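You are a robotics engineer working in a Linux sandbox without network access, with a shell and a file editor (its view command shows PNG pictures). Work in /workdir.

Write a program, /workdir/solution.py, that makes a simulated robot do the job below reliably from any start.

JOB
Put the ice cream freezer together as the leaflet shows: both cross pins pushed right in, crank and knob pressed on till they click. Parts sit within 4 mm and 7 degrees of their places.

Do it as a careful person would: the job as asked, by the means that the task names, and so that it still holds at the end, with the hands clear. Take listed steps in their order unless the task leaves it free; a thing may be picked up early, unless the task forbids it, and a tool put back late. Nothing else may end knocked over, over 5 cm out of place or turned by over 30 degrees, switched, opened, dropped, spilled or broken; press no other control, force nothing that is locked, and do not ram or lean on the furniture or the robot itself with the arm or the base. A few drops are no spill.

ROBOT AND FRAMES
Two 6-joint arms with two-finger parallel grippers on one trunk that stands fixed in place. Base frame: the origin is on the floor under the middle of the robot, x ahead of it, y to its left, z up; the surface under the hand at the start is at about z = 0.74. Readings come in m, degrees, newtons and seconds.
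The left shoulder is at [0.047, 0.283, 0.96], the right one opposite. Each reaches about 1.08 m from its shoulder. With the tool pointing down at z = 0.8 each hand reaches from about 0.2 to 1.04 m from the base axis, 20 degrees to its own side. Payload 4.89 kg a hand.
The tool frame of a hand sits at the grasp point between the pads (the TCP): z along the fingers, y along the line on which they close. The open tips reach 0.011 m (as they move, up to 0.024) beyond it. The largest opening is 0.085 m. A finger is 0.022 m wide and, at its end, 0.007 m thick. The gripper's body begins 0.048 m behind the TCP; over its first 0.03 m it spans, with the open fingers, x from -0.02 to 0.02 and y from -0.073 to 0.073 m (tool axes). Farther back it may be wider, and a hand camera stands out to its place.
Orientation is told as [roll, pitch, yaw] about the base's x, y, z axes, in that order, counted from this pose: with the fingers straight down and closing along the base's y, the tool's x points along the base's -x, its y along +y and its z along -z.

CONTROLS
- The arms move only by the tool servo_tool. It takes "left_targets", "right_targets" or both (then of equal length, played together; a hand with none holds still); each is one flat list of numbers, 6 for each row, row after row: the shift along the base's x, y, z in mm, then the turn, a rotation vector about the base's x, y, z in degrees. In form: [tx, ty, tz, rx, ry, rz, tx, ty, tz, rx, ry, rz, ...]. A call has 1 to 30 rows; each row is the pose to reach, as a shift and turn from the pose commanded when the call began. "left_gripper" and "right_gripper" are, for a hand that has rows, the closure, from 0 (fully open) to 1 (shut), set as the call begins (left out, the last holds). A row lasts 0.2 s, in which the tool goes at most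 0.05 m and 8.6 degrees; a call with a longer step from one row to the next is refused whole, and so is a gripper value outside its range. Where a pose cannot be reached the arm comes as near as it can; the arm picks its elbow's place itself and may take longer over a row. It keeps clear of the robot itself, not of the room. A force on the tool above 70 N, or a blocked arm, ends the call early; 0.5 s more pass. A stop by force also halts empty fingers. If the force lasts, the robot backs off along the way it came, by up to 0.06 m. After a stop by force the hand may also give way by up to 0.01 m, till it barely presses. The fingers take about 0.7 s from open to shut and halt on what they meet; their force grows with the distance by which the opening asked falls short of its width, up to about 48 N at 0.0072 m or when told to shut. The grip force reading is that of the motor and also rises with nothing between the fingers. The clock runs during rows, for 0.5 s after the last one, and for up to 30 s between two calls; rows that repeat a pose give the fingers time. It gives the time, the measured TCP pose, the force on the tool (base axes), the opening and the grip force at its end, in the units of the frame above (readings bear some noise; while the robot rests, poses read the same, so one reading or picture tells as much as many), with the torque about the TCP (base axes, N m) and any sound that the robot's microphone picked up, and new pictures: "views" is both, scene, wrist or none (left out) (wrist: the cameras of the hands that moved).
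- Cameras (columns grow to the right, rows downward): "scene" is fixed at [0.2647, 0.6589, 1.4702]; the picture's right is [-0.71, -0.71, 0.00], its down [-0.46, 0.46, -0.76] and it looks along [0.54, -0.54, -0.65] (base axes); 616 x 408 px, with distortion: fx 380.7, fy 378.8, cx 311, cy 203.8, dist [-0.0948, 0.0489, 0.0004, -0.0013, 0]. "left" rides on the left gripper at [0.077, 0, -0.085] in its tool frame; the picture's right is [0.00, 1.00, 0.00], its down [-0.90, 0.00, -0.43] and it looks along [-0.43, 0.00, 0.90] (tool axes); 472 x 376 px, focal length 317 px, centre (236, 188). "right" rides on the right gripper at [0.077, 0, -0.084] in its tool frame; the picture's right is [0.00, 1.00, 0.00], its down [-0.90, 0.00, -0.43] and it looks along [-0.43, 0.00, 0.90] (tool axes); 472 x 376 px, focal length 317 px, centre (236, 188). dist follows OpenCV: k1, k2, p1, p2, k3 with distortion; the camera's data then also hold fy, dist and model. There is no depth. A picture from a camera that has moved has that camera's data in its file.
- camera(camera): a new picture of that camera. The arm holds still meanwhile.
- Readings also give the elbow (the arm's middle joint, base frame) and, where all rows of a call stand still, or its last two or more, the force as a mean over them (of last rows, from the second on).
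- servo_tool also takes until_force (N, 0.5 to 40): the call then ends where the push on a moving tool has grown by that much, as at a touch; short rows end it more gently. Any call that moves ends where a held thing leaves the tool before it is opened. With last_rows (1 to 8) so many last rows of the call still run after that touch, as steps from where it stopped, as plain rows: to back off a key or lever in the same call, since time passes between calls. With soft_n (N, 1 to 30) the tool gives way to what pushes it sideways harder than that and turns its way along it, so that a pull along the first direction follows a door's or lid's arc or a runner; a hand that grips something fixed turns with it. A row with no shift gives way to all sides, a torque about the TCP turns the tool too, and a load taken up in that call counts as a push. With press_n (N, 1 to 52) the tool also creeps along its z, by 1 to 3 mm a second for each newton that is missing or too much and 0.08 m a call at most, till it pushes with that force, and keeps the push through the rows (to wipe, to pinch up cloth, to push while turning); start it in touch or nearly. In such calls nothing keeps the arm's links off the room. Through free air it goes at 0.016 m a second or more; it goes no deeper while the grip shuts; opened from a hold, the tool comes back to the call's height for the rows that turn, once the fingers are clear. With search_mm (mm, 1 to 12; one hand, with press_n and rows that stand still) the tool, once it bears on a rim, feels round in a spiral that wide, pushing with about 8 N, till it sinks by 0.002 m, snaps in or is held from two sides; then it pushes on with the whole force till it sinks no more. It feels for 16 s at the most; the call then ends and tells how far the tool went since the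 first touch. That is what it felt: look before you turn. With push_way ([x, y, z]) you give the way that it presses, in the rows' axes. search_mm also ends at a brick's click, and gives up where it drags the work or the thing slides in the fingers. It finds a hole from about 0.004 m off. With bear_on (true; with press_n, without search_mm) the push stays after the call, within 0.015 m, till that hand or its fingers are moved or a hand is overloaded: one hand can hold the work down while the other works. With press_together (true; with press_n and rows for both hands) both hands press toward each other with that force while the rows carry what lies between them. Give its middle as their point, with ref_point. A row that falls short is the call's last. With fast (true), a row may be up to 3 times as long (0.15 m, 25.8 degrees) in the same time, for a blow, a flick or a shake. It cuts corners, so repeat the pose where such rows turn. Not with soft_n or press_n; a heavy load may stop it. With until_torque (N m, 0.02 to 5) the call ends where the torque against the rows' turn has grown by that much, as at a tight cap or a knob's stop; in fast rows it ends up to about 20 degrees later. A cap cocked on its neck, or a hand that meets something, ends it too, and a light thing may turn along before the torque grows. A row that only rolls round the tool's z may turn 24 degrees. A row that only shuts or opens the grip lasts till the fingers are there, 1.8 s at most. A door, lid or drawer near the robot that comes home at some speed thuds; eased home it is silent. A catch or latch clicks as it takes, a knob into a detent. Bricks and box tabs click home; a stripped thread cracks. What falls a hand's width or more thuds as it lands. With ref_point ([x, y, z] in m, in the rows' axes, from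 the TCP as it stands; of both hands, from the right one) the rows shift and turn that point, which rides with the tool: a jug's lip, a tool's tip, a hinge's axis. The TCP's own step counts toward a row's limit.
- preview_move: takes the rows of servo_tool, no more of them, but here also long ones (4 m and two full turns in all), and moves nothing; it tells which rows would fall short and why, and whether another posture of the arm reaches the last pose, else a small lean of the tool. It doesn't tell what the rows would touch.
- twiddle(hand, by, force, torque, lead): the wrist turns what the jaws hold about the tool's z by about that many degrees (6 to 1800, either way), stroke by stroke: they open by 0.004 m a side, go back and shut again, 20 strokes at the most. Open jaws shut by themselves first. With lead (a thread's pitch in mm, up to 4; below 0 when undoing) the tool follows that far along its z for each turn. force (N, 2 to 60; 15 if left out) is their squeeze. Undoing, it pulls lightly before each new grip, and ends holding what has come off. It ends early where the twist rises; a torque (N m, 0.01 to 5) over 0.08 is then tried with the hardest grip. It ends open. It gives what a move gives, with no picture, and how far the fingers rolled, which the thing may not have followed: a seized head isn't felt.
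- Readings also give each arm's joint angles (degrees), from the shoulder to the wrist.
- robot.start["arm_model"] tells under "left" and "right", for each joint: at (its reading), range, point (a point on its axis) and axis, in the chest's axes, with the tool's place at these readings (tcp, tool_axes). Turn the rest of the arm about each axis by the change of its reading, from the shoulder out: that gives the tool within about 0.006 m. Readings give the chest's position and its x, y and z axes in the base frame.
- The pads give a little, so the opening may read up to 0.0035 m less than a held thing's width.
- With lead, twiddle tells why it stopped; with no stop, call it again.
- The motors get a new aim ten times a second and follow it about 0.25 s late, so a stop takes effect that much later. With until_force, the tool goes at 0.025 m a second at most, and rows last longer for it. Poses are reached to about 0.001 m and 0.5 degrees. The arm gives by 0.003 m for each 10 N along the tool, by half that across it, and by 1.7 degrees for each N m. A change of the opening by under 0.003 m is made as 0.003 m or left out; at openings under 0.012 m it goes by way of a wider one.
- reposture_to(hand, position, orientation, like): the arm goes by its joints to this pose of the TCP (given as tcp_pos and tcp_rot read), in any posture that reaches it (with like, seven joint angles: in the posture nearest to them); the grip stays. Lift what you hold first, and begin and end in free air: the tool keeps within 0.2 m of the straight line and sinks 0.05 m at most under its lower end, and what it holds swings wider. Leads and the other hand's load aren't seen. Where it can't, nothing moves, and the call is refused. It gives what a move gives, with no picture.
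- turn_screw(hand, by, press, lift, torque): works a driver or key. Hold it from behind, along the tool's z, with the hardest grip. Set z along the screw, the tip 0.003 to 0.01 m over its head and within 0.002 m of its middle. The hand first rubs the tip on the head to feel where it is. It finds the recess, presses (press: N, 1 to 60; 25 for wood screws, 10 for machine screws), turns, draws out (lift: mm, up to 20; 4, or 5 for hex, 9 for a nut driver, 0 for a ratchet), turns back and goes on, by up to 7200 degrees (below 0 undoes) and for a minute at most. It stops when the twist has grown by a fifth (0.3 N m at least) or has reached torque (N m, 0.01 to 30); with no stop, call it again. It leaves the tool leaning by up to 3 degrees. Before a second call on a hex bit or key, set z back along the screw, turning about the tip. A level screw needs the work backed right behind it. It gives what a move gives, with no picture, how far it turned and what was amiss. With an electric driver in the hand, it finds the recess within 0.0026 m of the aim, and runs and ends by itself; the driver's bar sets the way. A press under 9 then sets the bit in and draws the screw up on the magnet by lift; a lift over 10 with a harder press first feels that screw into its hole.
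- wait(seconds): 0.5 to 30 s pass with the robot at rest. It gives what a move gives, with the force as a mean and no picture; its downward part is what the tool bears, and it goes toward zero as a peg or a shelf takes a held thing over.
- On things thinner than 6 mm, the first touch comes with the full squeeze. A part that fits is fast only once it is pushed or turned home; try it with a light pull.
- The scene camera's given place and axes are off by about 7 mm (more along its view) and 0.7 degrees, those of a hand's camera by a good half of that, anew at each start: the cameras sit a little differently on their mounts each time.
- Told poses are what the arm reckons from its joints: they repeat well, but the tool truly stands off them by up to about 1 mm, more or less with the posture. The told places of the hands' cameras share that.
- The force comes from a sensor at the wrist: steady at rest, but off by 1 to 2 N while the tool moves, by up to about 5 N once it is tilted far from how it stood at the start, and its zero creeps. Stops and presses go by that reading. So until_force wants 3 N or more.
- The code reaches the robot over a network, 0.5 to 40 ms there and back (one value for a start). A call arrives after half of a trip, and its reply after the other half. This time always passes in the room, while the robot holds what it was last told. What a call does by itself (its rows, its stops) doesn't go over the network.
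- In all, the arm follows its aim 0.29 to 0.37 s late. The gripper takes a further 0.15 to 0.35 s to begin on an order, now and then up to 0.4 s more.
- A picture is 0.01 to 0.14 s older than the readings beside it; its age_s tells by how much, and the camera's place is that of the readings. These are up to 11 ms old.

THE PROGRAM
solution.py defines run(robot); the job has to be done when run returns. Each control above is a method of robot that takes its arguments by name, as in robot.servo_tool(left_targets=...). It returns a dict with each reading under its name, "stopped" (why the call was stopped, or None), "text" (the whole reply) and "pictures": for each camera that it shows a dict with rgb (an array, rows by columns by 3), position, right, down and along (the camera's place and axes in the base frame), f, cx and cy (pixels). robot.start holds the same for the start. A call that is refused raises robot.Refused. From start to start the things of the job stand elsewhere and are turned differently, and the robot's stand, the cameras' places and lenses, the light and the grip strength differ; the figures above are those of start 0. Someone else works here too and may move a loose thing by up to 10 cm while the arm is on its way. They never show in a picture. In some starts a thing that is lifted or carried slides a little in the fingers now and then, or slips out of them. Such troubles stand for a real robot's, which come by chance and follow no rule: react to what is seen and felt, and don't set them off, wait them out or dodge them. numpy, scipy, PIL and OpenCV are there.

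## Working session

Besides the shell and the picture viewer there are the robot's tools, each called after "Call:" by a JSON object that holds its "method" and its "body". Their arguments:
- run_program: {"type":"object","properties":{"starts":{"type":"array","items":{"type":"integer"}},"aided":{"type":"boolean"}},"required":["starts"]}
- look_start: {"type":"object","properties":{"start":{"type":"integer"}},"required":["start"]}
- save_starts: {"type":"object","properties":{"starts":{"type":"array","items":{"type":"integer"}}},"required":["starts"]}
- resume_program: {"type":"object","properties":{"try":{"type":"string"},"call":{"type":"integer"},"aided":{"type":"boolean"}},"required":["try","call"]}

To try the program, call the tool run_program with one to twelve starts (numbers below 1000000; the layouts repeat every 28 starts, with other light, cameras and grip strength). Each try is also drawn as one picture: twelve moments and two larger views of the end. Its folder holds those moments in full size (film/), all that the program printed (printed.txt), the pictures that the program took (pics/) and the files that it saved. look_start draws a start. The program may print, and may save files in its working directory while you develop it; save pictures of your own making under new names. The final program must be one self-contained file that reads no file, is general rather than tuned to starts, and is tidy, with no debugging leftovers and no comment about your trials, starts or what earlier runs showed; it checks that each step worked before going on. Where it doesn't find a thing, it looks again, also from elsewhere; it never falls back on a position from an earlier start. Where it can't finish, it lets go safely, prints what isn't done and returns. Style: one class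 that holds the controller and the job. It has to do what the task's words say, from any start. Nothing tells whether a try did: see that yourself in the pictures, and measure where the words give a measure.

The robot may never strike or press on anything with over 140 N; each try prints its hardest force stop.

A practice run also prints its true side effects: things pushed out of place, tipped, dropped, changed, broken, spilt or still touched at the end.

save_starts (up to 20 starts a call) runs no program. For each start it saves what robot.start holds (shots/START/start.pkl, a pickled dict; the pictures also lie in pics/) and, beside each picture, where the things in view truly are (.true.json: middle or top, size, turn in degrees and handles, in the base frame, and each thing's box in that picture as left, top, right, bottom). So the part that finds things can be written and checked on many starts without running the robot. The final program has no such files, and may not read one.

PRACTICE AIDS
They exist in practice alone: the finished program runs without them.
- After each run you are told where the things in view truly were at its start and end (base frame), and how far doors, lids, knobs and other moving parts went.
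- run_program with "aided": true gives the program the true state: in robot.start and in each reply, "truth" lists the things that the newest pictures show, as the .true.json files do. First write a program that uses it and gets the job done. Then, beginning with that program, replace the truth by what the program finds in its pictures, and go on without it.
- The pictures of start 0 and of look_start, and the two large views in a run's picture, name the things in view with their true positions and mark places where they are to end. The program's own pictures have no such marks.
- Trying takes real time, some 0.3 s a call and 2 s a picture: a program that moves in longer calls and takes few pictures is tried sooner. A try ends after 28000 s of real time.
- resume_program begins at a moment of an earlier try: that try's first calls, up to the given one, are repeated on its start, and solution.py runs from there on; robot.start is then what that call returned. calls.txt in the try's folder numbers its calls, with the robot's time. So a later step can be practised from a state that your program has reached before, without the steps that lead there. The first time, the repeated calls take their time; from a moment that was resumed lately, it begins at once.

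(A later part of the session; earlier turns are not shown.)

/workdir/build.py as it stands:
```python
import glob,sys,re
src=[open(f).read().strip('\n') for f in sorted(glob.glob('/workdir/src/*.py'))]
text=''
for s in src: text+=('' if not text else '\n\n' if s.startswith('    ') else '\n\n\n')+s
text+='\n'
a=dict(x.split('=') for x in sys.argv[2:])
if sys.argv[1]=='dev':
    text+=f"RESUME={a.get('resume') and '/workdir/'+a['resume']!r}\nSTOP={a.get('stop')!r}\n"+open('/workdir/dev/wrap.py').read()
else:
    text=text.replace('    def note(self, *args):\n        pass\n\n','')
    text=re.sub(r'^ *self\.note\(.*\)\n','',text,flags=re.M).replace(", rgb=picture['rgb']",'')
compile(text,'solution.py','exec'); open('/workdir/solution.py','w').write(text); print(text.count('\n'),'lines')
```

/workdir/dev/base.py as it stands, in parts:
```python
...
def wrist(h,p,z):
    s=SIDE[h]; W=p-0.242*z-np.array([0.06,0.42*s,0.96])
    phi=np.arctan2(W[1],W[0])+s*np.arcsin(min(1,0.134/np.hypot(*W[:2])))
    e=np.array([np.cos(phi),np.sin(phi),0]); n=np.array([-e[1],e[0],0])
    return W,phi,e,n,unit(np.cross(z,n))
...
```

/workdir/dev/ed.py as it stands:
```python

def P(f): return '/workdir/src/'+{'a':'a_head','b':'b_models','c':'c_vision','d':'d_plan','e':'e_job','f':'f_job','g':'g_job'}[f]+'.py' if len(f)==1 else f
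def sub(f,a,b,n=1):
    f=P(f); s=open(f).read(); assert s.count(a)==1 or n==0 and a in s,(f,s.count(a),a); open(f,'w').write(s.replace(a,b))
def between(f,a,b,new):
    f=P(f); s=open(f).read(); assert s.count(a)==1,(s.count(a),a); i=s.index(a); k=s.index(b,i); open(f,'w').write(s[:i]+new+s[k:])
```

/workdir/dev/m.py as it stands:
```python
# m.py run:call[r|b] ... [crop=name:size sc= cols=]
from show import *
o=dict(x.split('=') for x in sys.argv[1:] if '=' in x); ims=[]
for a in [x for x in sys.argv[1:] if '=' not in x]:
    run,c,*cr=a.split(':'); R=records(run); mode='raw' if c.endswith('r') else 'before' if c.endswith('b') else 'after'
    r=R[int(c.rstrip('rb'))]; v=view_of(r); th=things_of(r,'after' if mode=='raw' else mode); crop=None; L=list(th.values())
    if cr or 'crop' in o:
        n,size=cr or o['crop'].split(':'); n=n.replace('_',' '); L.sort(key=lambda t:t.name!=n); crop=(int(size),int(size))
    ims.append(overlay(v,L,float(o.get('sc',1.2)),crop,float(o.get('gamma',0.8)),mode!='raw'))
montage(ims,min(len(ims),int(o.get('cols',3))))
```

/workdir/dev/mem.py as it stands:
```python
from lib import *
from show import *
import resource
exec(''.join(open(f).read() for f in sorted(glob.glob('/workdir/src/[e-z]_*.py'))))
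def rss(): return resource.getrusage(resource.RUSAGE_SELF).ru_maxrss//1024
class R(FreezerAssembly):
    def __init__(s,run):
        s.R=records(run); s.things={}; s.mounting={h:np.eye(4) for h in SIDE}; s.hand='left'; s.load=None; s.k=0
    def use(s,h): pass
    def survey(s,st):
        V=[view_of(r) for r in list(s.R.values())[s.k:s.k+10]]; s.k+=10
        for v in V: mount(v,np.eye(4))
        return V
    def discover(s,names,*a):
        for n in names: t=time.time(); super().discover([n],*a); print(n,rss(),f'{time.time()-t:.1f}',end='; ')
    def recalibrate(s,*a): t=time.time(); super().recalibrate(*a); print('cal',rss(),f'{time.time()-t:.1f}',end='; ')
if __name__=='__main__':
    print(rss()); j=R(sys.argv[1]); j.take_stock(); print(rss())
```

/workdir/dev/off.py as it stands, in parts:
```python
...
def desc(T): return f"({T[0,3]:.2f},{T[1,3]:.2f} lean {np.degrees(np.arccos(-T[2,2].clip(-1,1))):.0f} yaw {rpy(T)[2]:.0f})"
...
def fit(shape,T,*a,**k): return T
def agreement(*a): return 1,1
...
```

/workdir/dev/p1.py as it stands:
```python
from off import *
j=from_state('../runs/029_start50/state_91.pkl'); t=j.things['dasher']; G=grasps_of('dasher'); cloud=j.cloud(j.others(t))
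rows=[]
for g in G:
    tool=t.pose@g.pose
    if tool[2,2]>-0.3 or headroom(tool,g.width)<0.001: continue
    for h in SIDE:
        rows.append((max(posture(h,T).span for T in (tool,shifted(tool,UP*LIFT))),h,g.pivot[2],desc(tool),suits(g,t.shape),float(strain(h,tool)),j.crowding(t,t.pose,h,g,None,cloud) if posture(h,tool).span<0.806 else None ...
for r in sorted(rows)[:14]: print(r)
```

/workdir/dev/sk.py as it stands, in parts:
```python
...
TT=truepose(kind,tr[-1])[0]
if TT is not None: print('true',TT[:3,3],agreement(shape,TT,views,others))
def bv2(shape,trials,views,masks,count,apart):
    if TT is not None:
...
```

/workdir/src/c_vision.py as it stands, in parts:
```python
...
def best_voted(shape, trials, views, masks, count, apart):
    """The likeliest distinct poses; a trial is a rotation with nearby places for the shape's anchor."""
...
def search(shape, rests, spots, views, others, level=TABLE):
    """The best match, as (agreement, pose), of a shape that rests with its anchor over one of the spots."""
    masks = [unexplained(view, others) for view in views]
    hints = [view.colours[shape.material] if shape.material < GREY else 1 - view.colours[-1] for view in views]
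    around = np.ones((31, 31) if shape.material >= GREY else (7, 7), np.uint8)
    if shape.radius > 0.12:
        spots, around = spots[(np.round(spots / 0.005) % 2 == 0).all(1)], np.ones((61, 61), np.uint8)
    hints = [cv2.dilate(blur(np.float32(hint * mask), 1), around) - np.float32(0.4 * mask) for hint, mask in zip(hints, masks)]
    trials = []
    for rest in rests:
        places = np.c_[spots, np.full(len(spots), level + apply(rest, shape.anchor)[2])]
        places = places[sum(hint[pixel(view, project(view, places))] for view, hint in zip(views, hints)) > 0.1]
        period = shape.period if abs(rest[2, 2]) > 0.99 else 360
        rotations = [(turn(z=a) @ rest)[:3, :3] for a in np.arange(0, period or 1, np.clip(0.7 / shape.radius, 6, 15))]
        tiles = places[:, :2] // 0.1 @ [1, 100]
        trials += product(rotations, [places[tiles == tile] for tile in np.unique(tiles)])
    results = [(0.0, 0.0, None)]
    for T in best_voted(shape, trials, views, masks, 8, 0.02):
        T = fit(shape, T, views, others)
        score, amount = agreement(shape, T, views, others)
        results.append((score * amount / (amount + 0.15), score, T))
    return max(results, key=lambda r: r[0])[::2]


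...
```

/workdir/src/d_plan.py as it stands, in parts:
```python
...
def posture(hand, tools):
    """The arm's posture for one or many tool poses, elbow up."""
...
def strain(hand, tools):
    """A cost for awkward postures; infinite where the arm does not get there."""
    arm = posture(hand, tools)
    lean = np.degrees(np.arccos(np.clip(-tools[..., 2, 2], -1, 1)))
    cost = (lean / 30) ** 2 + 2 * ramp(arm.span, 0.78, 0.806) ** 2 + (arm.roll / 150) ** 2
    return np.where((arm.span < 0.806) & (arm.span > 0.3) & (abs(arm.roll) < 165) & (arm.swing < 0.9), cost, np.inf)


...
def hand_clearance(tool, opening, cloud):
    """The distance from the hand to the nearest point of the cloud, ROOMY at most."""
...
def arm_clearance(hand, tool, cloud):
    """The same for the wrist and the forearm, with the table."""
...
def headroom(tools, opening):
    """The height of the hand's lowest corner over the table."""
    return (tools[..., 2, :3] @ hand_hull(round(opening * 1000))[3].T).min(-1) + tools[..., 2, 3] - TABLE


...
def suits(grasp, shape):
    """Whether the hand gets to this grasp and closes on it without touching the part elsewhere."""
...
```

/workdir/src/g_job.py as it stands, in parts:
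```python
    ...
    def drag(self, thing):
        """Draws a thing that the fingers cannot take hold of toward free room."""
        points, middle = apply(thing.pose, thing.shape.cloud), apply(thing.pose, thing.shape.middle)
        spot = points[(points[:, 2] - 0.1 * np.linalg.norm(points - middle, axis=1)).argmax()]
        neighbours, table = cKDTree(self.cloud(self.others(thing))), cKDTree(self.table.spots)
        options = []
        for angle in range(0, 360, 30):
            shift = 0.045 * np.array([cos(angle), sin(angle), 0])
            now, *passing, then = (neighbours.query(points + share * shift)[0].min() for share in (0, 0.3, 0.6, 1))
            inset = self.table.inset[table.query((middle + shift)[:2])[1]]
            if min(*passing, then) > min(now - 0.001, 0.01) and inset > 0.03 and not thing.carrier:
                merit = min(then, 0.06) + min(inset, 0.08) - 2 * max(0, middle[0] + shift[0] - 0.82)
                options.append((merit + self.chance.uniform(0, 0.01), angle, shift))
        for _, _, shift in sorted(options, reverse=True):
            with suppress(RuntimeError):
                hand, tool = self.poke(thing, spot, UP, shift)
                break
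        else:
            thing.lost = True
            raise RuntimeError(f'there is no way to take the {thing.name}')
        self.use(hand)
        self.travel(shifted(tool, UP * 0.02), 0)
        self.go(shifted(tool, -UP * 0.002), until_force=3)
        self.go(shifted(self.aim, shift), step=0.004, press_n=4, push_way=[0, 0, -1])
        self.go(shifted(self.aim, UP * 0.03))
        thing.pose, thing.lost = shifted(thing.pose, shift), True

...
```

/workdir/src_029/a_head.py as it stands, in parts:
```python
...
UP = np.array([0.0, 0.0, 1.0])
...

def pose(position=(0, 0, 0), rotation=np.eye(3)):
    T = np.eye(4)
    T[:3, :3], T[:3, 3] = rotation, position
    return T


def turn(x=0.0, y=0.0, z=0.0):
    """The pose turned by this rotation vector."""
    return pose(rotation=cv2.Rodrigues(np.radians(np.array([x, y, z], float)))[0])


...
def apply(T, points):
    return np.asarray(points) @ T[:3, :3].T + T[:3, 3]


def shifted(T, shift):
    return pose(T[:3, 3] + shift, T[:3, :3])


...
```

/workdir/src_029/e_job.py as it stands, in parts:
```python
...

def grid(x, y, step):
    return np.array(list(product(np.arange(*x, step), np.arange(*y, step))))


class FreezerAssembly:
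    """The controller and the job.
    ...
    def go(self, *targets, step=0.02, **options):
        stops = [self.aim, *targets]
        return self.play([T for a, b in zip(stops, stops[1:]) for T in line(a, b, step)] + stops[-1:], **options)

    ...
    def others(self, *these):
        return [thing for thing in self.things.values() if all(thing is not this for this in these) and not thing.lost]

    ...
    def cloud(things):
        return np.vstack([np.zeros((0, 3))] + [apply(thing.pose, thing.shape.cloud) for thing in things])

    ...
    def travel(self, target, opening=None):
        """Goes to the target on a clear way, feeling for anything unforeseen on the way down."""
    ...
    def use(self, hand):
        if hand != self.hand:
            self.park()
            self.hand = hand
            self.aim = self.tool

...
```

```bash
cd /workdir/dev; cat >> p1.py <<'EOF'
print()
for g in G:
    tool=t.pose@g.pose
    if tool[2,2]>-0.3 or headroom(tool,g.width)<0.001 or not np.isfinite(strain('left',tool)) or not suits(g,t.shape): continue
    a=posture('left',tool); print(desc(tool),a.wrist.round(3),a.joint.round(3),a.forearm_end.round(3),{o.name:(round(1000*hand_clearance(tool,g.opening,j.cloud([o]))),round(1000*arm_clearance('left',tool,j.cloud([o])))) for o in j.others(t) if min(hand_clearance(tool,g.opening,j.cloud([o])),arm_clearance('left',tool,j.cloud([o])))<0.01})
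EOF
python p1.py | tail -7; grep -h "leant" ../runs/0[12]*/log.txt | wc -l;  grep -l "leant" ../runs/0[123]*/log.txt
```

```text
(1.04,0.11 lean 52 yaw -57) [0.855 0.124 0.93 ] [0.794 0.136 0.852] [0.821 0.268 0.852] {'tub': (25, -37), 'holder': (25, 6), 'paddle 1': (25, 8), 'paddle 2': (25, -41)}
(1.05,0.11 lean 48 yaw 137) [0.872 0.154 0.944] [0.806 0.165 0.871] [0.827 0.297 0.871] {'tub': (25, -17), 'paddle 1': (25, -13), 'paddle 2': (25, -57)}
(1.04,0.11 lean 52 yaw 123) [0.855 0.124 0.93 ] [0.794 0.136 0.852] [0.821 0.268 0.852] {'tub': (25, -37), 'holder': (25, 6), 'paddle 1': (25, 8), 'paddle 2': (25, -41)}
(1.05,0.11 lean 52 yaw 5) [0.918 0.253 0.93 ] [0.844 0.256 0.863] [0.849 0.39  0.863] {'paddle 1': (25, -47), 'paddle 2': (25, -60)}
(1.05,0.11 lean 48 yaw -9) [0.905 0.221 0.944] [0.831 0.226 0.877] [0.842 0.36  0.877] {'paddle 1': (25, -35), 'paddle 2': (25, -52)}
(1.05,0.11 lean 46 yaw -26) [0.889 0.187 0.949] [0.818 0.195 0.879] [0.834 0.329 0.879] {'paddle 1': (25, -28), 'paddle 2': (25, -50)}
(1.05,0.11 lean 48 yaw -43) [0.872 0.154 0.944] [0.806 0.165 0.871] [0.827 0.297 0.871] {'tub': (25, -17), 'paddle 1': (25, -13), 'paddle 2': (25, -57)}
0
../runs/030_start50/log.txt
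```

```bash
cd /workdir/dev && cat > e_c.py <<'EOF'
from ed import *
sub('g','''        self.use(hand)
        self.travel(shifted(tool, UP * 0.02), 0)
        self.go(shifted(tool, -UP * 0.002), until_force=3)
        self.go(shifted(self.aim, shift), step=0.004, press_n=4, push_way=[0, 0, -1])
''','''        tool = shifted(tool, tool[:3, 2] * [0.006, 0.006, 0])
        self.use(hand)
        self.travel(shifted(tool, UP * 0.02), 0)
        self.go(shifted(tool, -UP * 0.007), step=0.004, until_force=3)
        for _ in range(3):
            if self.tool[2, 3] > tool[2, 3] - 0.009:
                self.go(shifted(self.aim, shift / 3), step=0.005, press_n=4, push_way=[0, 0, -1])
''')
EOF
python e_c.py; cd ..; python build.py dev resume=runs/029_start50/state_91.pkl stop="paddle 2"
```

```text
1914 lines
```

Call:
{"method": "resume_program", "body": {"try": "029_start50", "call": 91, "aided": true}}

```text
start 50: the program ran to its end; ended at 397 s after 97 calls; force stops 0; side effects: none; picture: runs/031_start50/film.png
truly, at the start (base frame, m): ice cream freezer tub middle [0.789, -0.019, 0.828], turned -161.0 degrees; cream can middle [0.678, 0.177, 0.798], turned -156.0 degrees; freezer dasher middle [1.005, 0.143, 0.831], turned 59.0 degrees; beech paddle middle [0.828, 0.308, 0.804], turned -62.0 degrees; beech paddle middle [0.877, 0.334, 0.804], turned -62.0 degrees; can lid middle [1.052, 0.266, 0.756], turned 84.0 degrees; crank frame middle [0.895, -0.392, 0.752], turned 4.0 degrees; cross pin middle [0.773, -0.286, 0.748], turned -170.0 degrees; cross pin middle [0.78, -0.207, 0.748], turned 163.0 degrees; freezer crank middle [0.875, -0.217, 0.756], turned -125.0 degrees; crank knob middle [0.7, -0.232, 0.753], turned 102.0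 degrees; paddle holder middle [0.853, 0.321, 0.758], turned -62.0 degrees
truly, at the end (base frame, m): ice cream freezer tub middle [0.75, 0.02, 0.828], turned -90.0 degrees; cream can middle [0.749, 0.02, 0.812], turned -112.0 degrees; freezer dasher middle [0.749, 0.019, 0.849], turned 91.0 degrees; beech paddle middle [0.828, 0.308, 0.804], turned -62.0 degrees; beech paddle middle [0.749, -0.004, 0.813], turned -89.0 degrees; can lid middle [1.052, 0.266, 0.756], turned 84.0 degrees; crank frame middle [0.895, -0.392, 0.752], turned 4.0 degrees; cross pin middle [0.773, -0.286, 0.748], turned -170.0 degrees; cross pin middle [0.78, -0.207, 0.748], turned 163.0 degrees; freezer crank middle [0.875, -0.217, 0.756], turned -125.0 degrees; crank knob middle [0.7, -0.232, 0.753], turned 102.0 degrees
Stopped (dev stop). Not done: paddle 2, lid, frame, pin 1, pin 2, crank, knob.
calls 188 pics 30 t 397 cpu 31 MB 180
```

```bash
cd /workdir && cut -c1-170 runs/031_start50/log.txt | head -90
```

```text
91 ===== install dasher call 91 cpu 1.31
   [92] l9 g1.00 p 1049.4 109.7 980.1 r 0 -45 -30 F -2 0 -1 w0.0  
   [93] l3 u12 g1.00 p 1049.6 110.6 854.3 r 0 -45 -30 F -2 -0 -1 w0.0  
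   [94] l8 u3 p 1049.7 110.3 832.6 r 0 -46 -30 F -1 -0 -0 w0.0 TOUCH 
   [95] l4 p4 p 1035.1 110.5 833.3 r 0 -46 -30 F 0 -1 5 w0.0 T-0.10 -0.26 0.20  
   [96] l4 p4 p 1019.6 110.1 832.4 r 0 -46 -30 F -1 -1 3 w0.0 T-0.13 -0.22 0.16  
   [97] l4 p4 p 1004.4 110.8 827.5 r 0 -46 -30 F -1 -0 -1 w0.0 T-0.09 -0.15 0.17  
   [98] l3  p 1004.4 110.8 857.7 r 0 -46 -30 F -1 0 -1 w0.0  
   [99] l10 g0.00 p 933.0 140.4 971.1 r -0 -15 -25 F -0 -0 -0 w85.3  
100 seek dasher 0.57 <1054 148 776 lean80 yaw63>
   [101] l6 g1.00 p 1053.8 144.8 980.6 r -0 -45 -15 F -2 -0 -1 w0.0  
   [102] l3 u12 g1.00 p 1053.7 145.5 854.3 r -0 -45 -15 F -1 -0 -1 w0.0  
   [103] l8 u3 p 1053.7 145.6 833.1 r -0 -45 -15 F -1 -0 -0 w0.0 TOUCH 
   [104] l4 p4 p 1039.1 145.6 832.1 r -0 -45 -15 F 0 -1 2 w0.0 T-0.04 -0.26 0.18  
   [105] l4 p4 p 1023.7 145.0 830.8 r -0 -45 -15 F -1 -2 1 w0.0 T-0.06 -0.24 0.16  
   [106] l4 p4 p 1008.5 145.9 825.8 r -0 -45 -15 F -1 -0 -1 w0.0 T-0.04 -0.16 0.16  
   [107] l3  p 1008.5 146.2 855.2 r -0 -45 -15 F -1 -1 -2 w0.0  
   [108] l10 g0.00 p 916.8 99.6 970.9 r 0 -15 0 F -1 -0 -0 w84.8  
109 seek dasher 0.70 <1028 128 776 lean81 yaw-130>
109 plan dasher 2 30.87 left <1026 129 783 lean31 yaw-34> <684 376 783 lean30 yaw60>
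   [110] l7 g0.00 p 1001.2 146.6 981.0 r -0 -31 -34 F -1 -1 -1 w84.8  
   [111] l2 u12 g0.00 p 1001.3 146.8 934.7 r -0 -31 -34 F -1 -0 -1 w84.8  
112 track dasher 0.84 0.98 [-0.2 1.1 0.0 -0.1 0.0 -0.5] | err [-8.7 12.4 14.2] y50 t99 z701
   [113] l1 g0.00 p 1001.5 147.5 934.8 r -0 -31 -35 F -1 -0 -0 w84.8  
   [114] l3 u12 g0.00 p 1001.5 147.6 834.2 r -0 -31 -35 F -1 -0 -1 w84.8  
115 track dasher 0.87 1.00 [-0.6 0.5 -0.1 -0.2 -0.1 0.0] | err [-9.2 12.9 14.2] y50 t99 z701
115 track dasher 0.86 1.99 [0.6 -0.4 -0.3 -0.0 -0.1 -0.0] | err [-8.6 12.5 13.9] y50 t99 z701
   [116] l6 u5 p 1025.3 130.4 782.0 r 0 -31 -35 F -1 -0 -1 w84.8  
   [117] l4 g1.00 p 1025.7 130.3 782.4 r 0 -31 -35 F -1 -0 -1 w68.7  
117 closed 68.70 68.00
118 gripped 0.84 [-0.6 0.3 -0.3 -0.2 0.1 0.3]
   [119] l5  p 1025.8 130.1 812.4 r 0 -31 -35 F -1 -0 -2 w68.7  
120 load dasher 0.25 0.56 [-0.1 0.3 0.3 -0.5 20.3 -1.9] | err [-17.1 16.1 0.1] y44 t110 z701
   [121] l24  p 684.1 373.9 950.7 r 1 -51 61 F -1 -2 -2 w68.7  
   [122] l5 u12 p 684.1 373.6 810.9 r 1 -51 61 F -0 -1 -1 w68.5  
123 load dasher 0.59 0.70 [2.3 -0.5 -0.7 -2.3 5.0 0.3] | err [-10.6 -4.8 21.8] y140 t110 z702
   [124] l3 u4 p 682.4 371.3 779.0 r 6 -56 57 F -1 -1 -1 w68.0 TOUCH 
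124 set [0.2 -0.4 -1.8 0.1 0.3 -0.0]
   [125] l4 g0.00 p 682.4 371.3 779.0 r 6 -56 57 F -1 -1 -1 w85.3  
   [126] l5  p 660.7 326.8 812.8 r 6 -56 57 F -0 -0 -1 w85.3  
127 track dasher 0.88 0.39 [-1.0 -3.2 -1.2 -0.1 0.1 -2.8] | err [-9.2 -13.1 12.5] y145 t99 z702
127 plan dasher 1 13.30 left <746 470 768 lean45 yaw57> <717 455 854 lean55 yaw-0>
   [128] l19 g0.00 p 768.7 505.6 979.9 r 0 45 57 F -0 1 -0 w85.3  
   [129] l2 u12 g0.00 p 768.5 506.2 910.9 r 0 45 57 F -0 1 -0 w85.3  
130 track dasher 0.80 1.00 [1.8 1.9 1.0 0.3 -0.1 2.9] | err [-11.6 -8.1 13.7] y145 t99 z702
   [131] l1 g0.53 p 763.9 511.5 910.7 r 0 44 60 F -0 1 -0 w40.0  
   [132] l3 u12 g0.53 p 764.1 511.3 812.0 r 0 44 60 F -0 1 0 w40.0  
133 track dasher 0.71 0.92 [-0.4 0.2 -0.2 0.6 -0.4 0.1] | err [-12.1 -7.5 14.0] y145 t99 z702
133 track dasher 0.76 1.92 [-0.0 -0.1 -0.1 -0.0 0.0 -0.0] | err [-12.1 -7.6 13.8] y145 t99 z702
   [134] l5 u5 p 742.6 475.3 771.2 r -0 44 60 F 0 1 0 w40.0  
   [135] l4 g1.00 p 742.4 475.7 770.3 r -0 44 60 F 0 1 0 w9.9  
135 closed 9.90 9.80
136 gripped 0.66 [-0.5 -0.2 -0.6 0.2 -0.4 -0.1]
   [137] l5  p 742.7 475.4 800.9 r 0 44 60 F -0 1 -2 w9.9  
138 load dasher 0.67 | err [-13.0 -7.2 14.2] y145 t99 z732
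   [139] l21  p 717.4 455.2 884.1 r 0 -55 0 F -1 -1 -3 w9.9  
140 load dasher 0.66 | err [-0.0 0.4 0.2] y120 t0 z769
   [141] l3 u4 p 718.1 455.1 855.2 r 0 -55 0 F -1 -1 -1 w9.9 TOUCH 
141 set [0.7 0.2 0.8 0.0 -0.0 -0.0]
   [142] l4 g0.53 p 718.1 455.1 855.2 r 0 -55 0 F -1 -1 -1 w40.0  
   [143] l5  p 668.5 455.5 889.5 r 0 -55 0 F -2 -0 -1 w40.0  
144 track dasher 0.80 0.92 [0.4 0.4 0.2 -0.1 -0.1 0.2] | err [-0.6 0.4 0.2] y120 t0 z740
144 plan dasher 0 -0.30 left <730 456 916 lean0 yaw15> <750 20 933 lean0 yaw-14>
   [145] l15 g0.00 p 729.6 455.5 1075.8 r -0 0 15 F -0 -0 -0 w85.3  
146 track dasher 0.92 1.00 [0.7 -0.6 -0.1 0.1 0.0 0.0] | err [0.1 -0.2 0.0] y120 t0 z740
   [147] l1 g0.53 p 730.5 455.0 1075.6 r 0 -0 15 F -1 -0 -0 w40.5  
   [148] l3 u12 g0.53 p 730.7 454.8 975.9 r 0 -0 15 F 0 -0 -0 w40.5  
149 track dasher 0.90 1.00 [-0.2 0.1 0.0 -0.1 0.2 0.1] | err [-0.1 -0.1 0.0] y120 t0 z740
149 track dasher 0.90 2.00 [0.1 -0.1 0.1 0.0 -0.1 -0.0] | err [-0.1 -0.2 0.1] y120 t0 z740
   [150] l6 u5 p 731.2 455.4 915.2 r -0 0 15 F -0 -0 0 w40.5  
   [151] l4 g1.00 p 731.2 455.3 915.3 r -0 0 15 F -0 -1 0 w9.7  
151 closed 9.70 9.80
152 gripped 0.86 [0.1 -0.1 0.0 -0.0 -0.1 -0.1]
   [153] l5  p 730.5 455.4 945.6 r -0 0 15 F -0 -1 -2 w9.7  
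154 load dasher 0.87 | err [0.3 -0.3 0.3] y120 t0 z770
   [155] l24  p 750.0 19.6 1078.2 r 0 0 -14 F -0 -0 -2 w9.7  
156 load dasher 0.83 | err [0.3 0.2 -0.1] y91 t0 z903
156 track tub 0.83 0.86 [-0.6 -0.1 0.3 -0.0 0.2 -0.1] | err [0.1 -0.4 -0.1] y-90 t0 z740
156 track can 0.90 0.81 [-0.3 -0.2 0.0 0.0 -0.0 -0.2] | err [0.4 -0.0 0.6] y-112 t0 z754
   [157] l4 u4 p 749.5 19.6 1054.7 r 0 0 -14 F -0 -0 -2 w9.7  
158 load dasher 0.84 | err [0.7 0.5 0.7] y91 t0 z879
158 track tub 0.91 0.85 [-0.3 0.2 0.1 0.0 -0.0 0.0] | err [-0.3 -0.1 -0.0] y-90 t0 z740
158 track can 0.91 0.73 [0.2 0.1 -0.0 -0.0 -0.0 -0.1] | err [0.2 0.3 0.6] y-112 t0 z754
   [159] l2 u4 p 750.1 20.7 1055.4 r 0 0 -14 F -0 -1 -2 w9.7  
   [160] l26 u4 s1 p 751.1 20.5 934.0 r -1 0 -14 F -0 -0 0 w9.7 TOUCH 
   [161] l2 u10 s1 p 751.0 20.4 934.0 r -1 0 -14 F -1 -0 4 w9.7  
162 load dasher 0.78 | err [-1.1 -0.6 0.5] y91 t1 z758
162 track tub 0.83 0.69 [0.1 0.0 0.1 -0.1 -0.0 -0.1] | err [-0.2 0.2 0.2] y-90 t0 z740
162 track can 0.90 0.77 [-0.4 -0.6 -0.2 0.1 0.1 -1.3] | err [0.0 -0.2 0.6] y-112 t0 z754
162 insert dasher 0.97
```

```bash
cd /workdir/dev && time (for n in crank knob pin_2 lid frame dasher; do echo $n; done | OMP_NUM_THREADS=1 timeout 570 xargs -P 2 -I{} sh -c 'python mc.py {} 40 100 > o_{}.txt 2>&1'); cat o_crank.txt o_knob.txt o_pin_2.txt o_lid.txt o_frame.txt o_dasher.txt | grep -v "ok drags 1 set" | cut -c1-200
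```

```text
crank failed 0 of 40
knob failed 0 of 40
pin 2 failed 0 of 40
lid 123 028_start45 rest 0 [ 1.12 -0.01] ax [0. 0. 1.] FAIL too many attempts drags 9 {'there is no way to take the lid'} 17s 
lid failed 1 of 40
frame failed 0 of 40
dasher 107 028_start43 rest 4 [ 1.15 -0.04] ax [ 0.1  1.  -0.2] FAIL too many attempts drags 9 {'there is no way to take the dasher'} 19s 
dasher 123 031_start50 rest 5 [1.13 0.03] ax [ 0.3 -0.9 -0.2] FAIL too many attempts drags 9 {'there is no way to take the dasher'} 26s 
dasher failed 2 of 40
real	4m37.164s
user	6m55.434s
sys	0m2.773s
```

```bash
cd /workdir && grep -vE "^   \[" runs/029_start56/log.txt | sed -n '/install pin 2/,/slipped/p' | cut -c1-130 | head -50; cd dev; cat st.py | tail -22
```

```text
260 ===== install pin 2 call 260 cpu 78.24
260 plan pin 2 0 3.18 right <682 -78 767 lean0 yaw102> <692 -7 925 lean0 yaw179>
263 track pin 2 0.98 1.00 [-0.1 -0.2 0.7 0.1 0.1 0.4] | err [-4.0 0.3 0.3] y-168 t0 z740
266 track pin 2 0.99 1.00 [-0.1 0.3 0.0 0.0 0.0 0.0] | err [-4.0 0.7 0.3] y-168 t0 z740
266 track pin 2 0.98 2.00 [0.0 -0.1 0.0 0.0 -0.0 -0.0] | err [-4.0 0.6 0.4] y-168 t0 z740
268 closed 0.00 16.60
270 !!!! RuntimeError('the fingers missed the pin 2')
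274 track tub 0.93 1.68 [-0.2 0.1 -0.3 -0.2 0.1 -0.2] | err [-0.6 0.1 -0.8] y-91 t0 z740
274 plan pin 2 0 3.32 right <682 -78 767 lean0 yaw102> <692 -7 925 lean0 yaw179>
277 track pin 2 0.00 1.00 [0.0 0.0 -0.1 -0.0 -0.0 0.0] | err [66.0 -60.4 0.4] y-167 t0 z740
281 seek pin 2 0.43 <612 -34 748 lean90 yaw-167>
281 track pin 2 0.00 2.00 [0.0 0.0 -0.1 -0.0 -0.0 0.0] | err [66.0 -60.4 0.4] y-167 t0 z740
304 seek pin 2 0.83 <616 -33 748 lean90 yaw-167>
304 plan pin 2 0 3.15 left <613 -21 770 lean10 yaw-77> <696 -7 928 lean10 yaw-1>
307 track pin 2 0.93 1.00 [0.1 0.8 0.5 -0.0 0.0 -0.8] | err [-3.1 1.2 0.3] y-167 t0 z740
310 track pin 2 0.99 0.98 [0.1 0.1 -0.0 -0.0 -0.0 0.6] | err [-2.9 1.3 0.3] y-167 t0 z740
310 track pin 2 0.99 1.98 [-0.0 -0.0 -0.0 0.0 -0.0 -0.1] | err [-3.0 1.3 0.3] y-167 t0 z740
312 closed 16.30 16.60
313 gripped 0.95 [0.1 0.0 0.0 0.0 -0.1 0.2]
315 load pin 2 0.81 | err [-2.7 1.5 -0.2] y-167 t0 z770
317 load pin 2 0.97 | err [0.0 0.3 0.1] y-91 t0 z897
317 track tub 0.79 0.24 [0.4 0.8 0.6 0.1 -0.0 0.1] | err [-0.2 0.5 -0.2] y-91 t0 z740
319 load pin 2 0.96 | err [-0.7 0.0 -0.0] y-91 t0 z897
319 track tub 0.85 0.28 [0.2 0.2 0.1 0.0 0.0 0.0] | err [0.1 0.6 -0.1] y-91 t0 z740
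323 load pin 2 0.92 | err [-0.6 -0.4 -0.3] y-91 t1 z897
323 track tub 0.81 0.38 [0.1 -0.5 -0.0 -0.0 0.0 0.0] | err [0.2 0.2 -0.1] y-90 t0 z740
323 insert pin 2 0.49
326 seated pin 2 0.95 0.63 0.54 | err [-0.7 0.0 0.1] y-91 t2 z896
326 ===== install crank call 326 cpu 84.47
326 plan crank 0 1.36 right <843 -274 773 lean0 yaw-77> <730 81 955 lean0 yaw90>
330 track crank 0.44 1.00 [-0.7 0.7 0.3 -0.4 0.3 1.1] | err [-9.9 -1.3 4.5] y97 t87 z738
333 track crank 0.36 1.00 [0.3 -0.2 -0.0 -0.0 -0.0 0.7] | err [-9.9 -1.3 4.5] y97 t87 z738
337 seek crank 0.47 <843 -274 740 lean0 yaw-78>
337 track crank 0.51 2.01 [-0.2 -0.3 0.1 0.1 0.0 -2.6] | err [-8.6 -1.3 4.6] y97 t87 z738
337 plan crank 0 1.07 right <842 -274 773 lean0 yaw-78> <730 81 955 lean0 yaw90>
340 track crank 0.41 1.13 [-0.4 0.3 -0.1 -0.0 -0.0 1.6] | err [-8.6 -1.3 4.6] y97 t87 z738
344 seek crank 0.48 <842 -275 740 lean0 yaw-78>
344 track crank 0.51 2.01 [-0.2 -0.2 -0.0 -0.0 -0.0 -0.1] | err [-8.7 -1.5 4.5] y97 t87 z738
344 plan crank 0 1.07 right <842 -274 773 lean0 yaw-78> <730 81 955 lean0 yaw90>
347 track crank 0.40 1.13 [0.4 0.7 -0.0 -0.0 0.0 2.7] | err [-8.7 -1.5 4.5] y97 t87 z738
351 seek crank 0.47 <843 -274 740 lean0 yaw-78>
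351 track crank 0.52 2.01 [0.4 0.1 0.0 0.0 -0.0 0.2] | err [-8.4 -1.4 4.6] y97 t87 z738
351 plan crank 0 1.07 right <843 -274 773 lean0 yaw-78> <730 81 955 lean0 yaw90>
354 track crank 0.44 1.13 [-0.5 0.4 -0.1 -0.1 0.0 1.4] | err [-9.7 -1.1 4.5] y97 t87 z738
357 track crank 0.39 1.00 [0.9 0.3 -0.0 -0.0 0.0 1.4] | err [-9.7 -1.1 4.5] y97 t87 z738
361 seek crank 0.48 <843 -274 740 lean0 yaw-78>
361 track crank 0.51 2.01 [0.1 -0.3 0.1 0.0 0.0 -1.4] | err [-8.9 -1.3 4.6] y97 t87 z738
361 plan crank 0 1.07 right <842 -274 773 lean0 yaw-78> <730 81 955 lean0 yaw90>
364 track crank 0.38 1.13 [-0.2 0.5 -0.1 -0.1 0.0 2.0] | err [-8.9 -1.3 4.6] y97 t87 z738
368 seek crank 0.47 <843 -274 740 lean0 yaw-78>
import mem; mem.search=search
FreezerAssembly.discover.__globals__['search']=search
class Q(R):
    def discover(s,names,views,least):
        for n in names:
            if n in s.things: continue
            FreezerAssembly.discover(s,[n],views,least); sc,T=R.last; k=n.split()[0]
            tr=[q for r in list(s.R.values())[:10] for q in r['truth'] if q['name'].split()[-1]==k]
            e=-1
            if tr and T is not None:
                c=apply(T,shape_of(k).corners); c=(c.min(0)+c.max(0))/2; e=min(np.linalg.norm((q['centre']-c)[:2]) for q in tr)*1000
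            s.out.append(f'{n[:4]}{n[-1] if " " in n else ""} {sc:.2f}'+(f' !{e:.0f}' if e>12 else ' ?' if e<0 else ''))
    def recalibrate(s,*a): FreezerAssembly.recalibrate(s,*a)
    def survey(s,st):
        if s.k: raise LookupError('second survey')
        s.views=super().survey(st); return s.views
if __name__=='__main__':
  for run in sys.argv[1:]:
    j=Q(os.path.basename(run)); j.out=[]; t=time.time()
    try: j.take_stock()
    except LookupError as e: j.out.append(str(e))
    print(os.path.basename(run).replace('_start',':'),'; '.join(j.out),f'{time.time()-t:.0f}s',flush=True)
```

```bash
cd /workdir/dev && time (ls -d ../runs/029_* ../runs/028_start4[1358] | xargs -n1 basename | OMP_NUM_THREADS=1 timeout 570 xargs -P 2 -n 1 python st.py) 2>&1 | cut -c1-260
```

```text
028:43 tub 0.78; leaf 0.88 !19; fram 0.89; can 0.83; lid 0.93; hold 0.67; dash 0.75; cran 0.70; pin 1 0.93; pin 2 0.90; knob 0.96 54s
028:41 tub 0.75; leaf 0.86 !21; fram 0.86; can 0.89; lid 0.93; hold 0.58; dash 0.88; cran 0.73; pin 1 0.87; pin 2 0.78; knob 0.91 60s
028:45 tub 0.62; leaf 0.80 ?; fram 0.87; can 0.83; lid 0.84; hold 0.60; dash 0.83; cran 0.66; pin 1 0.89; pin 2 0.77; knob 0.87 46s
028:48 tub 0.75; leaf 0.86 !17; fram 0.86; can 0.81; lid 0.91; hold 0.58; dash 0.83; cran 0.72; pin 1 0.84; pin 2 0.82; knob 0.93 52s
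029:50 tub 0.74; leaf 0.83 ?; fram 0.89; can 0.89; lid 0.92; hold 0.66; dash 0.74; cran 0.77; pin 1 0.87; pin 2 0.84; knob 0.90 48s
029:51 tub 0.74; leaf 0.87 !18; fram 0.88; can 0.87; lid 0.94; hold 0.68; dash 0.85; cran 0.69; pin 1 0.94; pin 2 0.88; knob 0.95 53s
029:52 tub 0.79; leaf 0.87 !18; fram 0.91; can 0.87; lid 0.92; hold 0.65; dash 0.85; cran 0.73; pin 1 0.93; pin 2 0.91; knob 0.95 61s
029:53 tub 0.82; leaf 0.85 !18; fram 0.92; can 0.78; lid 0.93; hold 0.65; dash 0.86; cran 0.72; pin 1 0.93; pin 2 0.90; knob 0.92 64s
029:54 tub 0.77; leaf 0.88 !16; fram 0.85; can 0.93; lid 0.94; hold 0.64; dash 0.79; cran 0.66; pin 1 0.91; pin 2 0.85; knob 0.93 54s
029:55 tub 0.74; leaf 0.82 !17; fram 0.78; can 0.87; lid 0.94; hold 0.63; dash 0.85; cran 0.64; pin 1 0.83; pin 2 0.77; knob 0.87 51s
029:56 tub 0.80; leaf 0.87 ?; fram 0.87; can 0.89; lid 0.90; hold 0.64; dash 0.86; cran 0.49; pin 1 0.91; pin 2 0.84; knob 0.90; second survey 53s
029:57 tub 0.73; leaf 0.86 ?; fram 0.87; can 0.87; lid 0.94; hold 0.63; dash 0.85; cran 0.72; pin 1 0.89; pin 2 0.86; knob 0.89 54s
029:58 tub 0.58; leaf 0.78 !23; fram 0.88; can 0.87; lid 0.92; hold 0.62; dash 0.78; cran 0.75; pin 1 0.85; pin 2 0.81; knob 0.92 67s
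real	6m25.818s
user	11m52.760s
sys	0m4.463s
```

```bash
cd /workdir/dev && python sk.py 029_start56 crank 335,337 0.25; python m.py 029_start56:335 029_start56:337 029_start56:333 029_start56:393 029_start56:452 029_start57:301 crop=crank:130 sc=3.5 cols=3; grep -A8 "def truepose" lib.py
```

```text
[([0.845, -0.241, 0.752], 97.0, 87)]
true [ 0.833 -0.275  0.753] (np.float64(0.597091133873453), 2.0)
trials 150 nearest place 0.0028480952974525753
[ 0.83  -0.275  0.753] [ 1.   -0.04  0.  ] [ 0.831 -0.274  0.753] [0.49 1.97]
[ 0.84  -0.275  0.74 ] [0. 0. 1.] [ 0.843 -0.275  0.74 ] [0.47 2.02]
[ 0.825 -0.211  0.753] [0.99 0.14 0.  ] [ 0.824 -0.212  0.752] [0.45 1.99]
[ 0.845 -0.275  0.74 ] [0. 0. 1.] [ 0.844 -0.276  0.74 ] [0.41 2.01]
[ 0.85  -0.273  0.753] [-0.98 -0.22  0.  ] [ 0.851 -0.271  0.753] [0.41 2.  ]
[ 0.83 -0.21  0.74] [0. 0. 1.] [ 0.829 -0.212  0.74 ] [0.38 2.01]
[ 0.84  -0.275  0.74 ] [0. 0. 1.] [ 0.843 -0.276  0.74 ] [0.3  1.73]
[ 0.84  -0.275  0.74 ] [0. 0. 1.] [ 0.843 -0.275  0.74 ] [0.26 1.84]
0.45810306556482155 [ 0.831 -0.274  0.753] [ 1.    -0.027  0.001] 1.4114367961883545
def truepose(kind,t):
    c=np.array(t['centre']); y=t['yaw']
    if kind=='pin': R=turn(z=y+180)@turn(x=90); return [shifted(R,np.r_[c[:2],0.7483]-R[:3,2]*0.009)]
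    if kind=='crank':
        if t['tilt']<5: R=turn(z=y); return [shifted(R,np.r_[(c-apply(R,[0.032,0,0]))[:2],0.74])]
        return [shifted(R,np.r_[(c-apply(R,[0.032,0,0.0165]))[:2],0.7527]) for R in (turn(z=y)@turn(y=1.5)@turn(x=a) for a in (90,-90))]
    if kind=='knob' and t['tilt']>5: return [None]
    if kind=='leaflet': R=turn(z=y); return [shifted(R,np.r_[(c-apply(R,[0,0.077,0]))[:2],0.74])]
    return [shifted(turn(z=y),np.r_[c[:2],0.754 if kind=='paddle' else 0.74])]
```

View /workdir/dev/v.png

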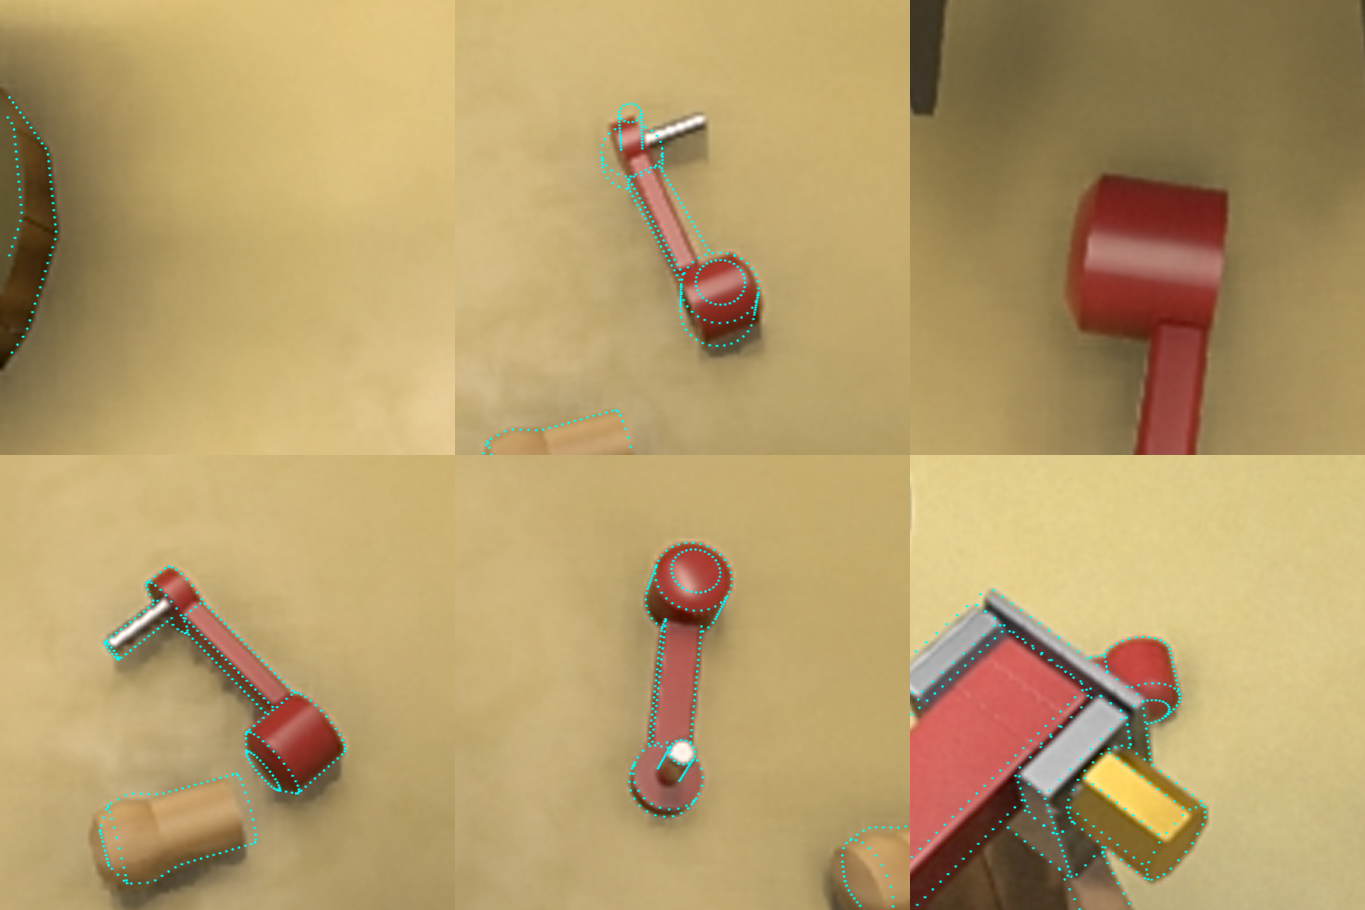

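```bash
cd /workdir/dev && cat > e_d.py <<'EOF'
from ed import *
sub('c','''        T = fit(shape, T, views, others)
        score, amount = agreement(shape, T, views, others)
        results.append''','''        places = apply(T, shape.anchor) + grid((-0.004, 0.005), (-0.004, 0.005), 0.002) @ np.eye(2, 3)
        finer = [((turn(z=angle) @ T)[:3, :3], places) for angle in range(-9, 10, 3)]
        T = fit(shape, best_voted(shape, finer, views, masks, 1, 0)[0], views, others)
        score, amount = agreement(shape, T, views, others)
        results.append''')
sub('e','''def grid(x, y, step):
    return np.array(list(product(np.arange(*x, step), np.arange(*y, step))))


''','')
sub('a','''def pose(position''','''def grid(x, y, step):
    return np.array(list(product(np.arange(*x, step), np.arange(*y, step))))


def pose(position''')
sub('sk.py',"    if TT is not None:\n        P=","    if count==1: return bv(shape,trials,views,masks,count,apart)\n    if TT is not None:\n        P=")
EOF
python e_d.py; python sk.py 029_start56 crank 335,337 0.25 | tail -1; python sk.py 029_start56 "pin 2" 279,281 0.25;  python sk.py 029_start58 can 69,71 0.25 | tail -1; (ls -d ../runs/029_start5[68] | xargs -n1 basename | OMP_NUM_THREADS=1 timeout 570 xargs -P 2 -n 1 python st.py) 2>&1 | cut -c1-260; python m.py 029_start56:279r 029_start56:281r cols=2 sc=1
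```

```text
[ 0.84  -0.275  0.74 ] [0. 0. 1.] [ 0.843 -0.275  0.74 ] [0.26 1.84]
[([0.719, 0.169, 0.906], -90.0, 2)]
true [0.71  0.169 0.748] (np.float64(0.08135978096342646), 0.0390625)
trials 27 nearest place 0.20063897982445889
[ 0.613 -0.035  0.748] [ 0.26 -0.97  0.  ] [ 0.612 -0.034  0.748] [0.46 1.99]
[ 0.6   -0.016  0.748] [-0.5   0.87  0.  ] [ 0.601 -0.017  0.748] [0.24 1.9 ]
[ 0.6   -0.02   0.748] [-1.  0.  0.] [ 0.601 -0.021  0.748] [0.32 2.  ]
[ 0.602 -0.035  0.748] [-0.26 -0.97  0.  ] [ 0.6   -0.033  0.748] [0.21 2.01]
[ 0.61  -0.015  0.748] [0. 1. 0.] [ 0.613 -0.014  0.748] [0.28 2.  ]
[ 0.601 -0.025  0.748] [-0.87 -0.5   0.  ] [ 0.603 -0.026  0.748] [0.33 1.91]
[ 0.61 -0.03  0.76] [0. 0. 1.] [ 0.611 -0.028  0.76 ] [0.4  1.91]
[ 0.625 -0.017  0.748] [0.97 0.26 0.  ] [ 0.624 -0.019  0.748] [0.21 2.02]
[0.895 0.37  0.74 ] [0. 0. 1.] [0.894 0.367 0.74 ] [0.55 0.4 ]
Traceback (most recent call last):
  File "/workdir/dev/st.py", line 26, in <module>
    try: j.take_stock()
         ~~~~~~~~~~~~^^
  File "<string>", line 288, in take_stock
  File "<string>", line 224, in map_table
TypeError: grid() missing 2 required positional arguments: 'y1' and 's'
Traceback (most recent call last):
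  File "/workdir/dev/st.py", line 26, in <module>
    try: j.take_stock()
         ~~~~~~~~~~~~^^
  File "<string>", line 288, in take_stock
  File "<string>", line 224, in map_table
TypeError: grid() missing 2 required positional arguments: 'y1' and 's'Traceback (most recent call last):
  File "/workdir/dev/sk.py", line 26, in <module>
    t0=time.time(); s,T=search(shape,shape.rests,spots,views,others); print(s,T[:3,3],T[:3,2],time.time()-t0)
                        ~~~~~~^^^^^^^^^^^^^^^^^^^^^^^^^^^^^^^^^^^^^^
  File "/workdir/src/c_vision.py", line 279, in search
    places = apply(T, shape.anchor) + grid((-0.004, 0.005), (-0.004, 0.005), 0.002) @ np.eye(2, 3)
                                      ~~~~^^^^^^^^^^^^^^^^^^^^^^^^^^^^^^^^^^^^^^^^^
TypeError: grid() missing 2 required positional arguments: 'y1' and 's'
Traceback (most recent call last):
  File "/workdir/dev/sk.py", line 26, in <module>
    t0=time.time(); s,T=search(shape,shape.rests,spots,views,others); print(s,T[:3,3],T[:3,2],time.time()-t0)
                        ~~~~~~^^^^^^^^^^^^^^^^^^^^^^^^^^^^^^^^^^^^^^
  File "/workdir/src/c_vision.py", line 279, in search
    places = apply(T, shape.anchor) + grid((-0.004, 0.005), (-0.004, 0.005), 0.002) @ np.eye(2, 3)
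                                      ~~~~^^^^^^^^^^^^^^^^^^^^^^^^^^^^^^^^^^^^^^^^^
TypeError: grid() missing 2 required positional arguments: 'y1' and 's'
Traceback (most recent call last):
  File "/workdir/dev/sk.py", line 26, in <module>
    t0=time.time(); s,T=search(shape,shape.rests,spots,views,others); print(s,T[:3,3],T[:3,2],time.time()-t0)
                        ~~~~~~^^^^^^^^^^^^^^^^^^^^^^^^^^^^^^^^^^^^^^
  File "/workdir/src/c_vision.py", line 279, in search
    places = apply(T, shape.anchor) + grid((-0.004, 0.005), (-0.004, 0.005), 0.002) @ np.eye(2, 3)
                                      ~~~~^^^^^^^^^^^^^^^^^^^^^^^^^^^^^^^^^^^^^^^^^
TypeError: grid() missing 2 required positional arguments: 'y1' and 's'
```

View /workdir/dev/v.png

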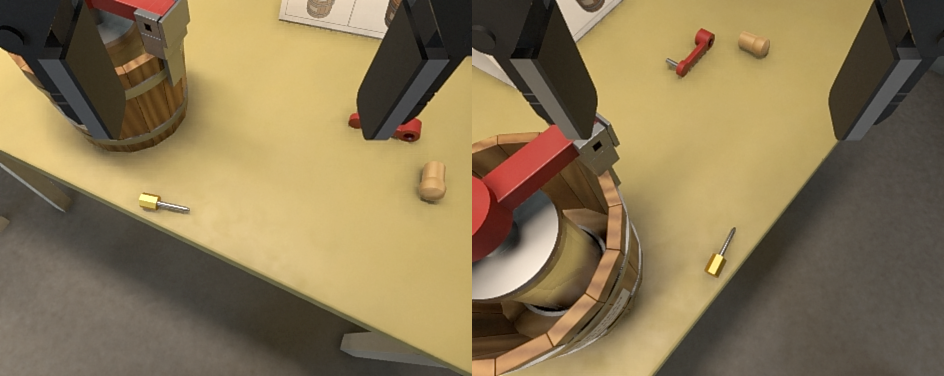

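```bash
cd /workdir/dev && sed -i 's/^def grid(/def grid_old(/' lib.py && python sk.py 029_start56 crank 335,337 0.25 | tail -1; python sk.py 029_start56 "pin 2" 279,281 0.25 | tail -1;  python sk.py 029_start58 can 69,71 0.25 | tail -1; (ls -d ../runs/029_start5[68] | xargs -n1 basename | OMP_NUM_THREADS=1 timeout 570 xargs -P 2 -n 1 python st.py) 2>&1 | cut -c1-260; cd ..; python build.py dev
```

```text
0.6458671375761958 [ 0.831 -0.275  0.752] [0.993 0.118 0.004] 1.537306547164917
0.7261245768399551 [ 0.616 -0.033  0.748] [ 0.215 -0.977 -0.   ] 0.8010966777801514
0.5631060600534746 [0.806 0.447 0.739] [-0.005  0.001  1.   ] 3.9764950275421143
029:58 tub 0.67; leaf 0.75 !22; fram 0.89; can 0.87; lid 0.92; hold 0.62; dash 0.78; cran 0.75; pin 1 0.86; pin 2 0.81; knob 0.92 63s
029:56 tub 0.83; leaf 0.88 ?; fram 0.87; can 0.89; lid 0.90; hold 0.64; dash 0.86; cran 0.65; pin 1 0.92; pin 2 0.84; knob 0.90 67s
1916 lines
```

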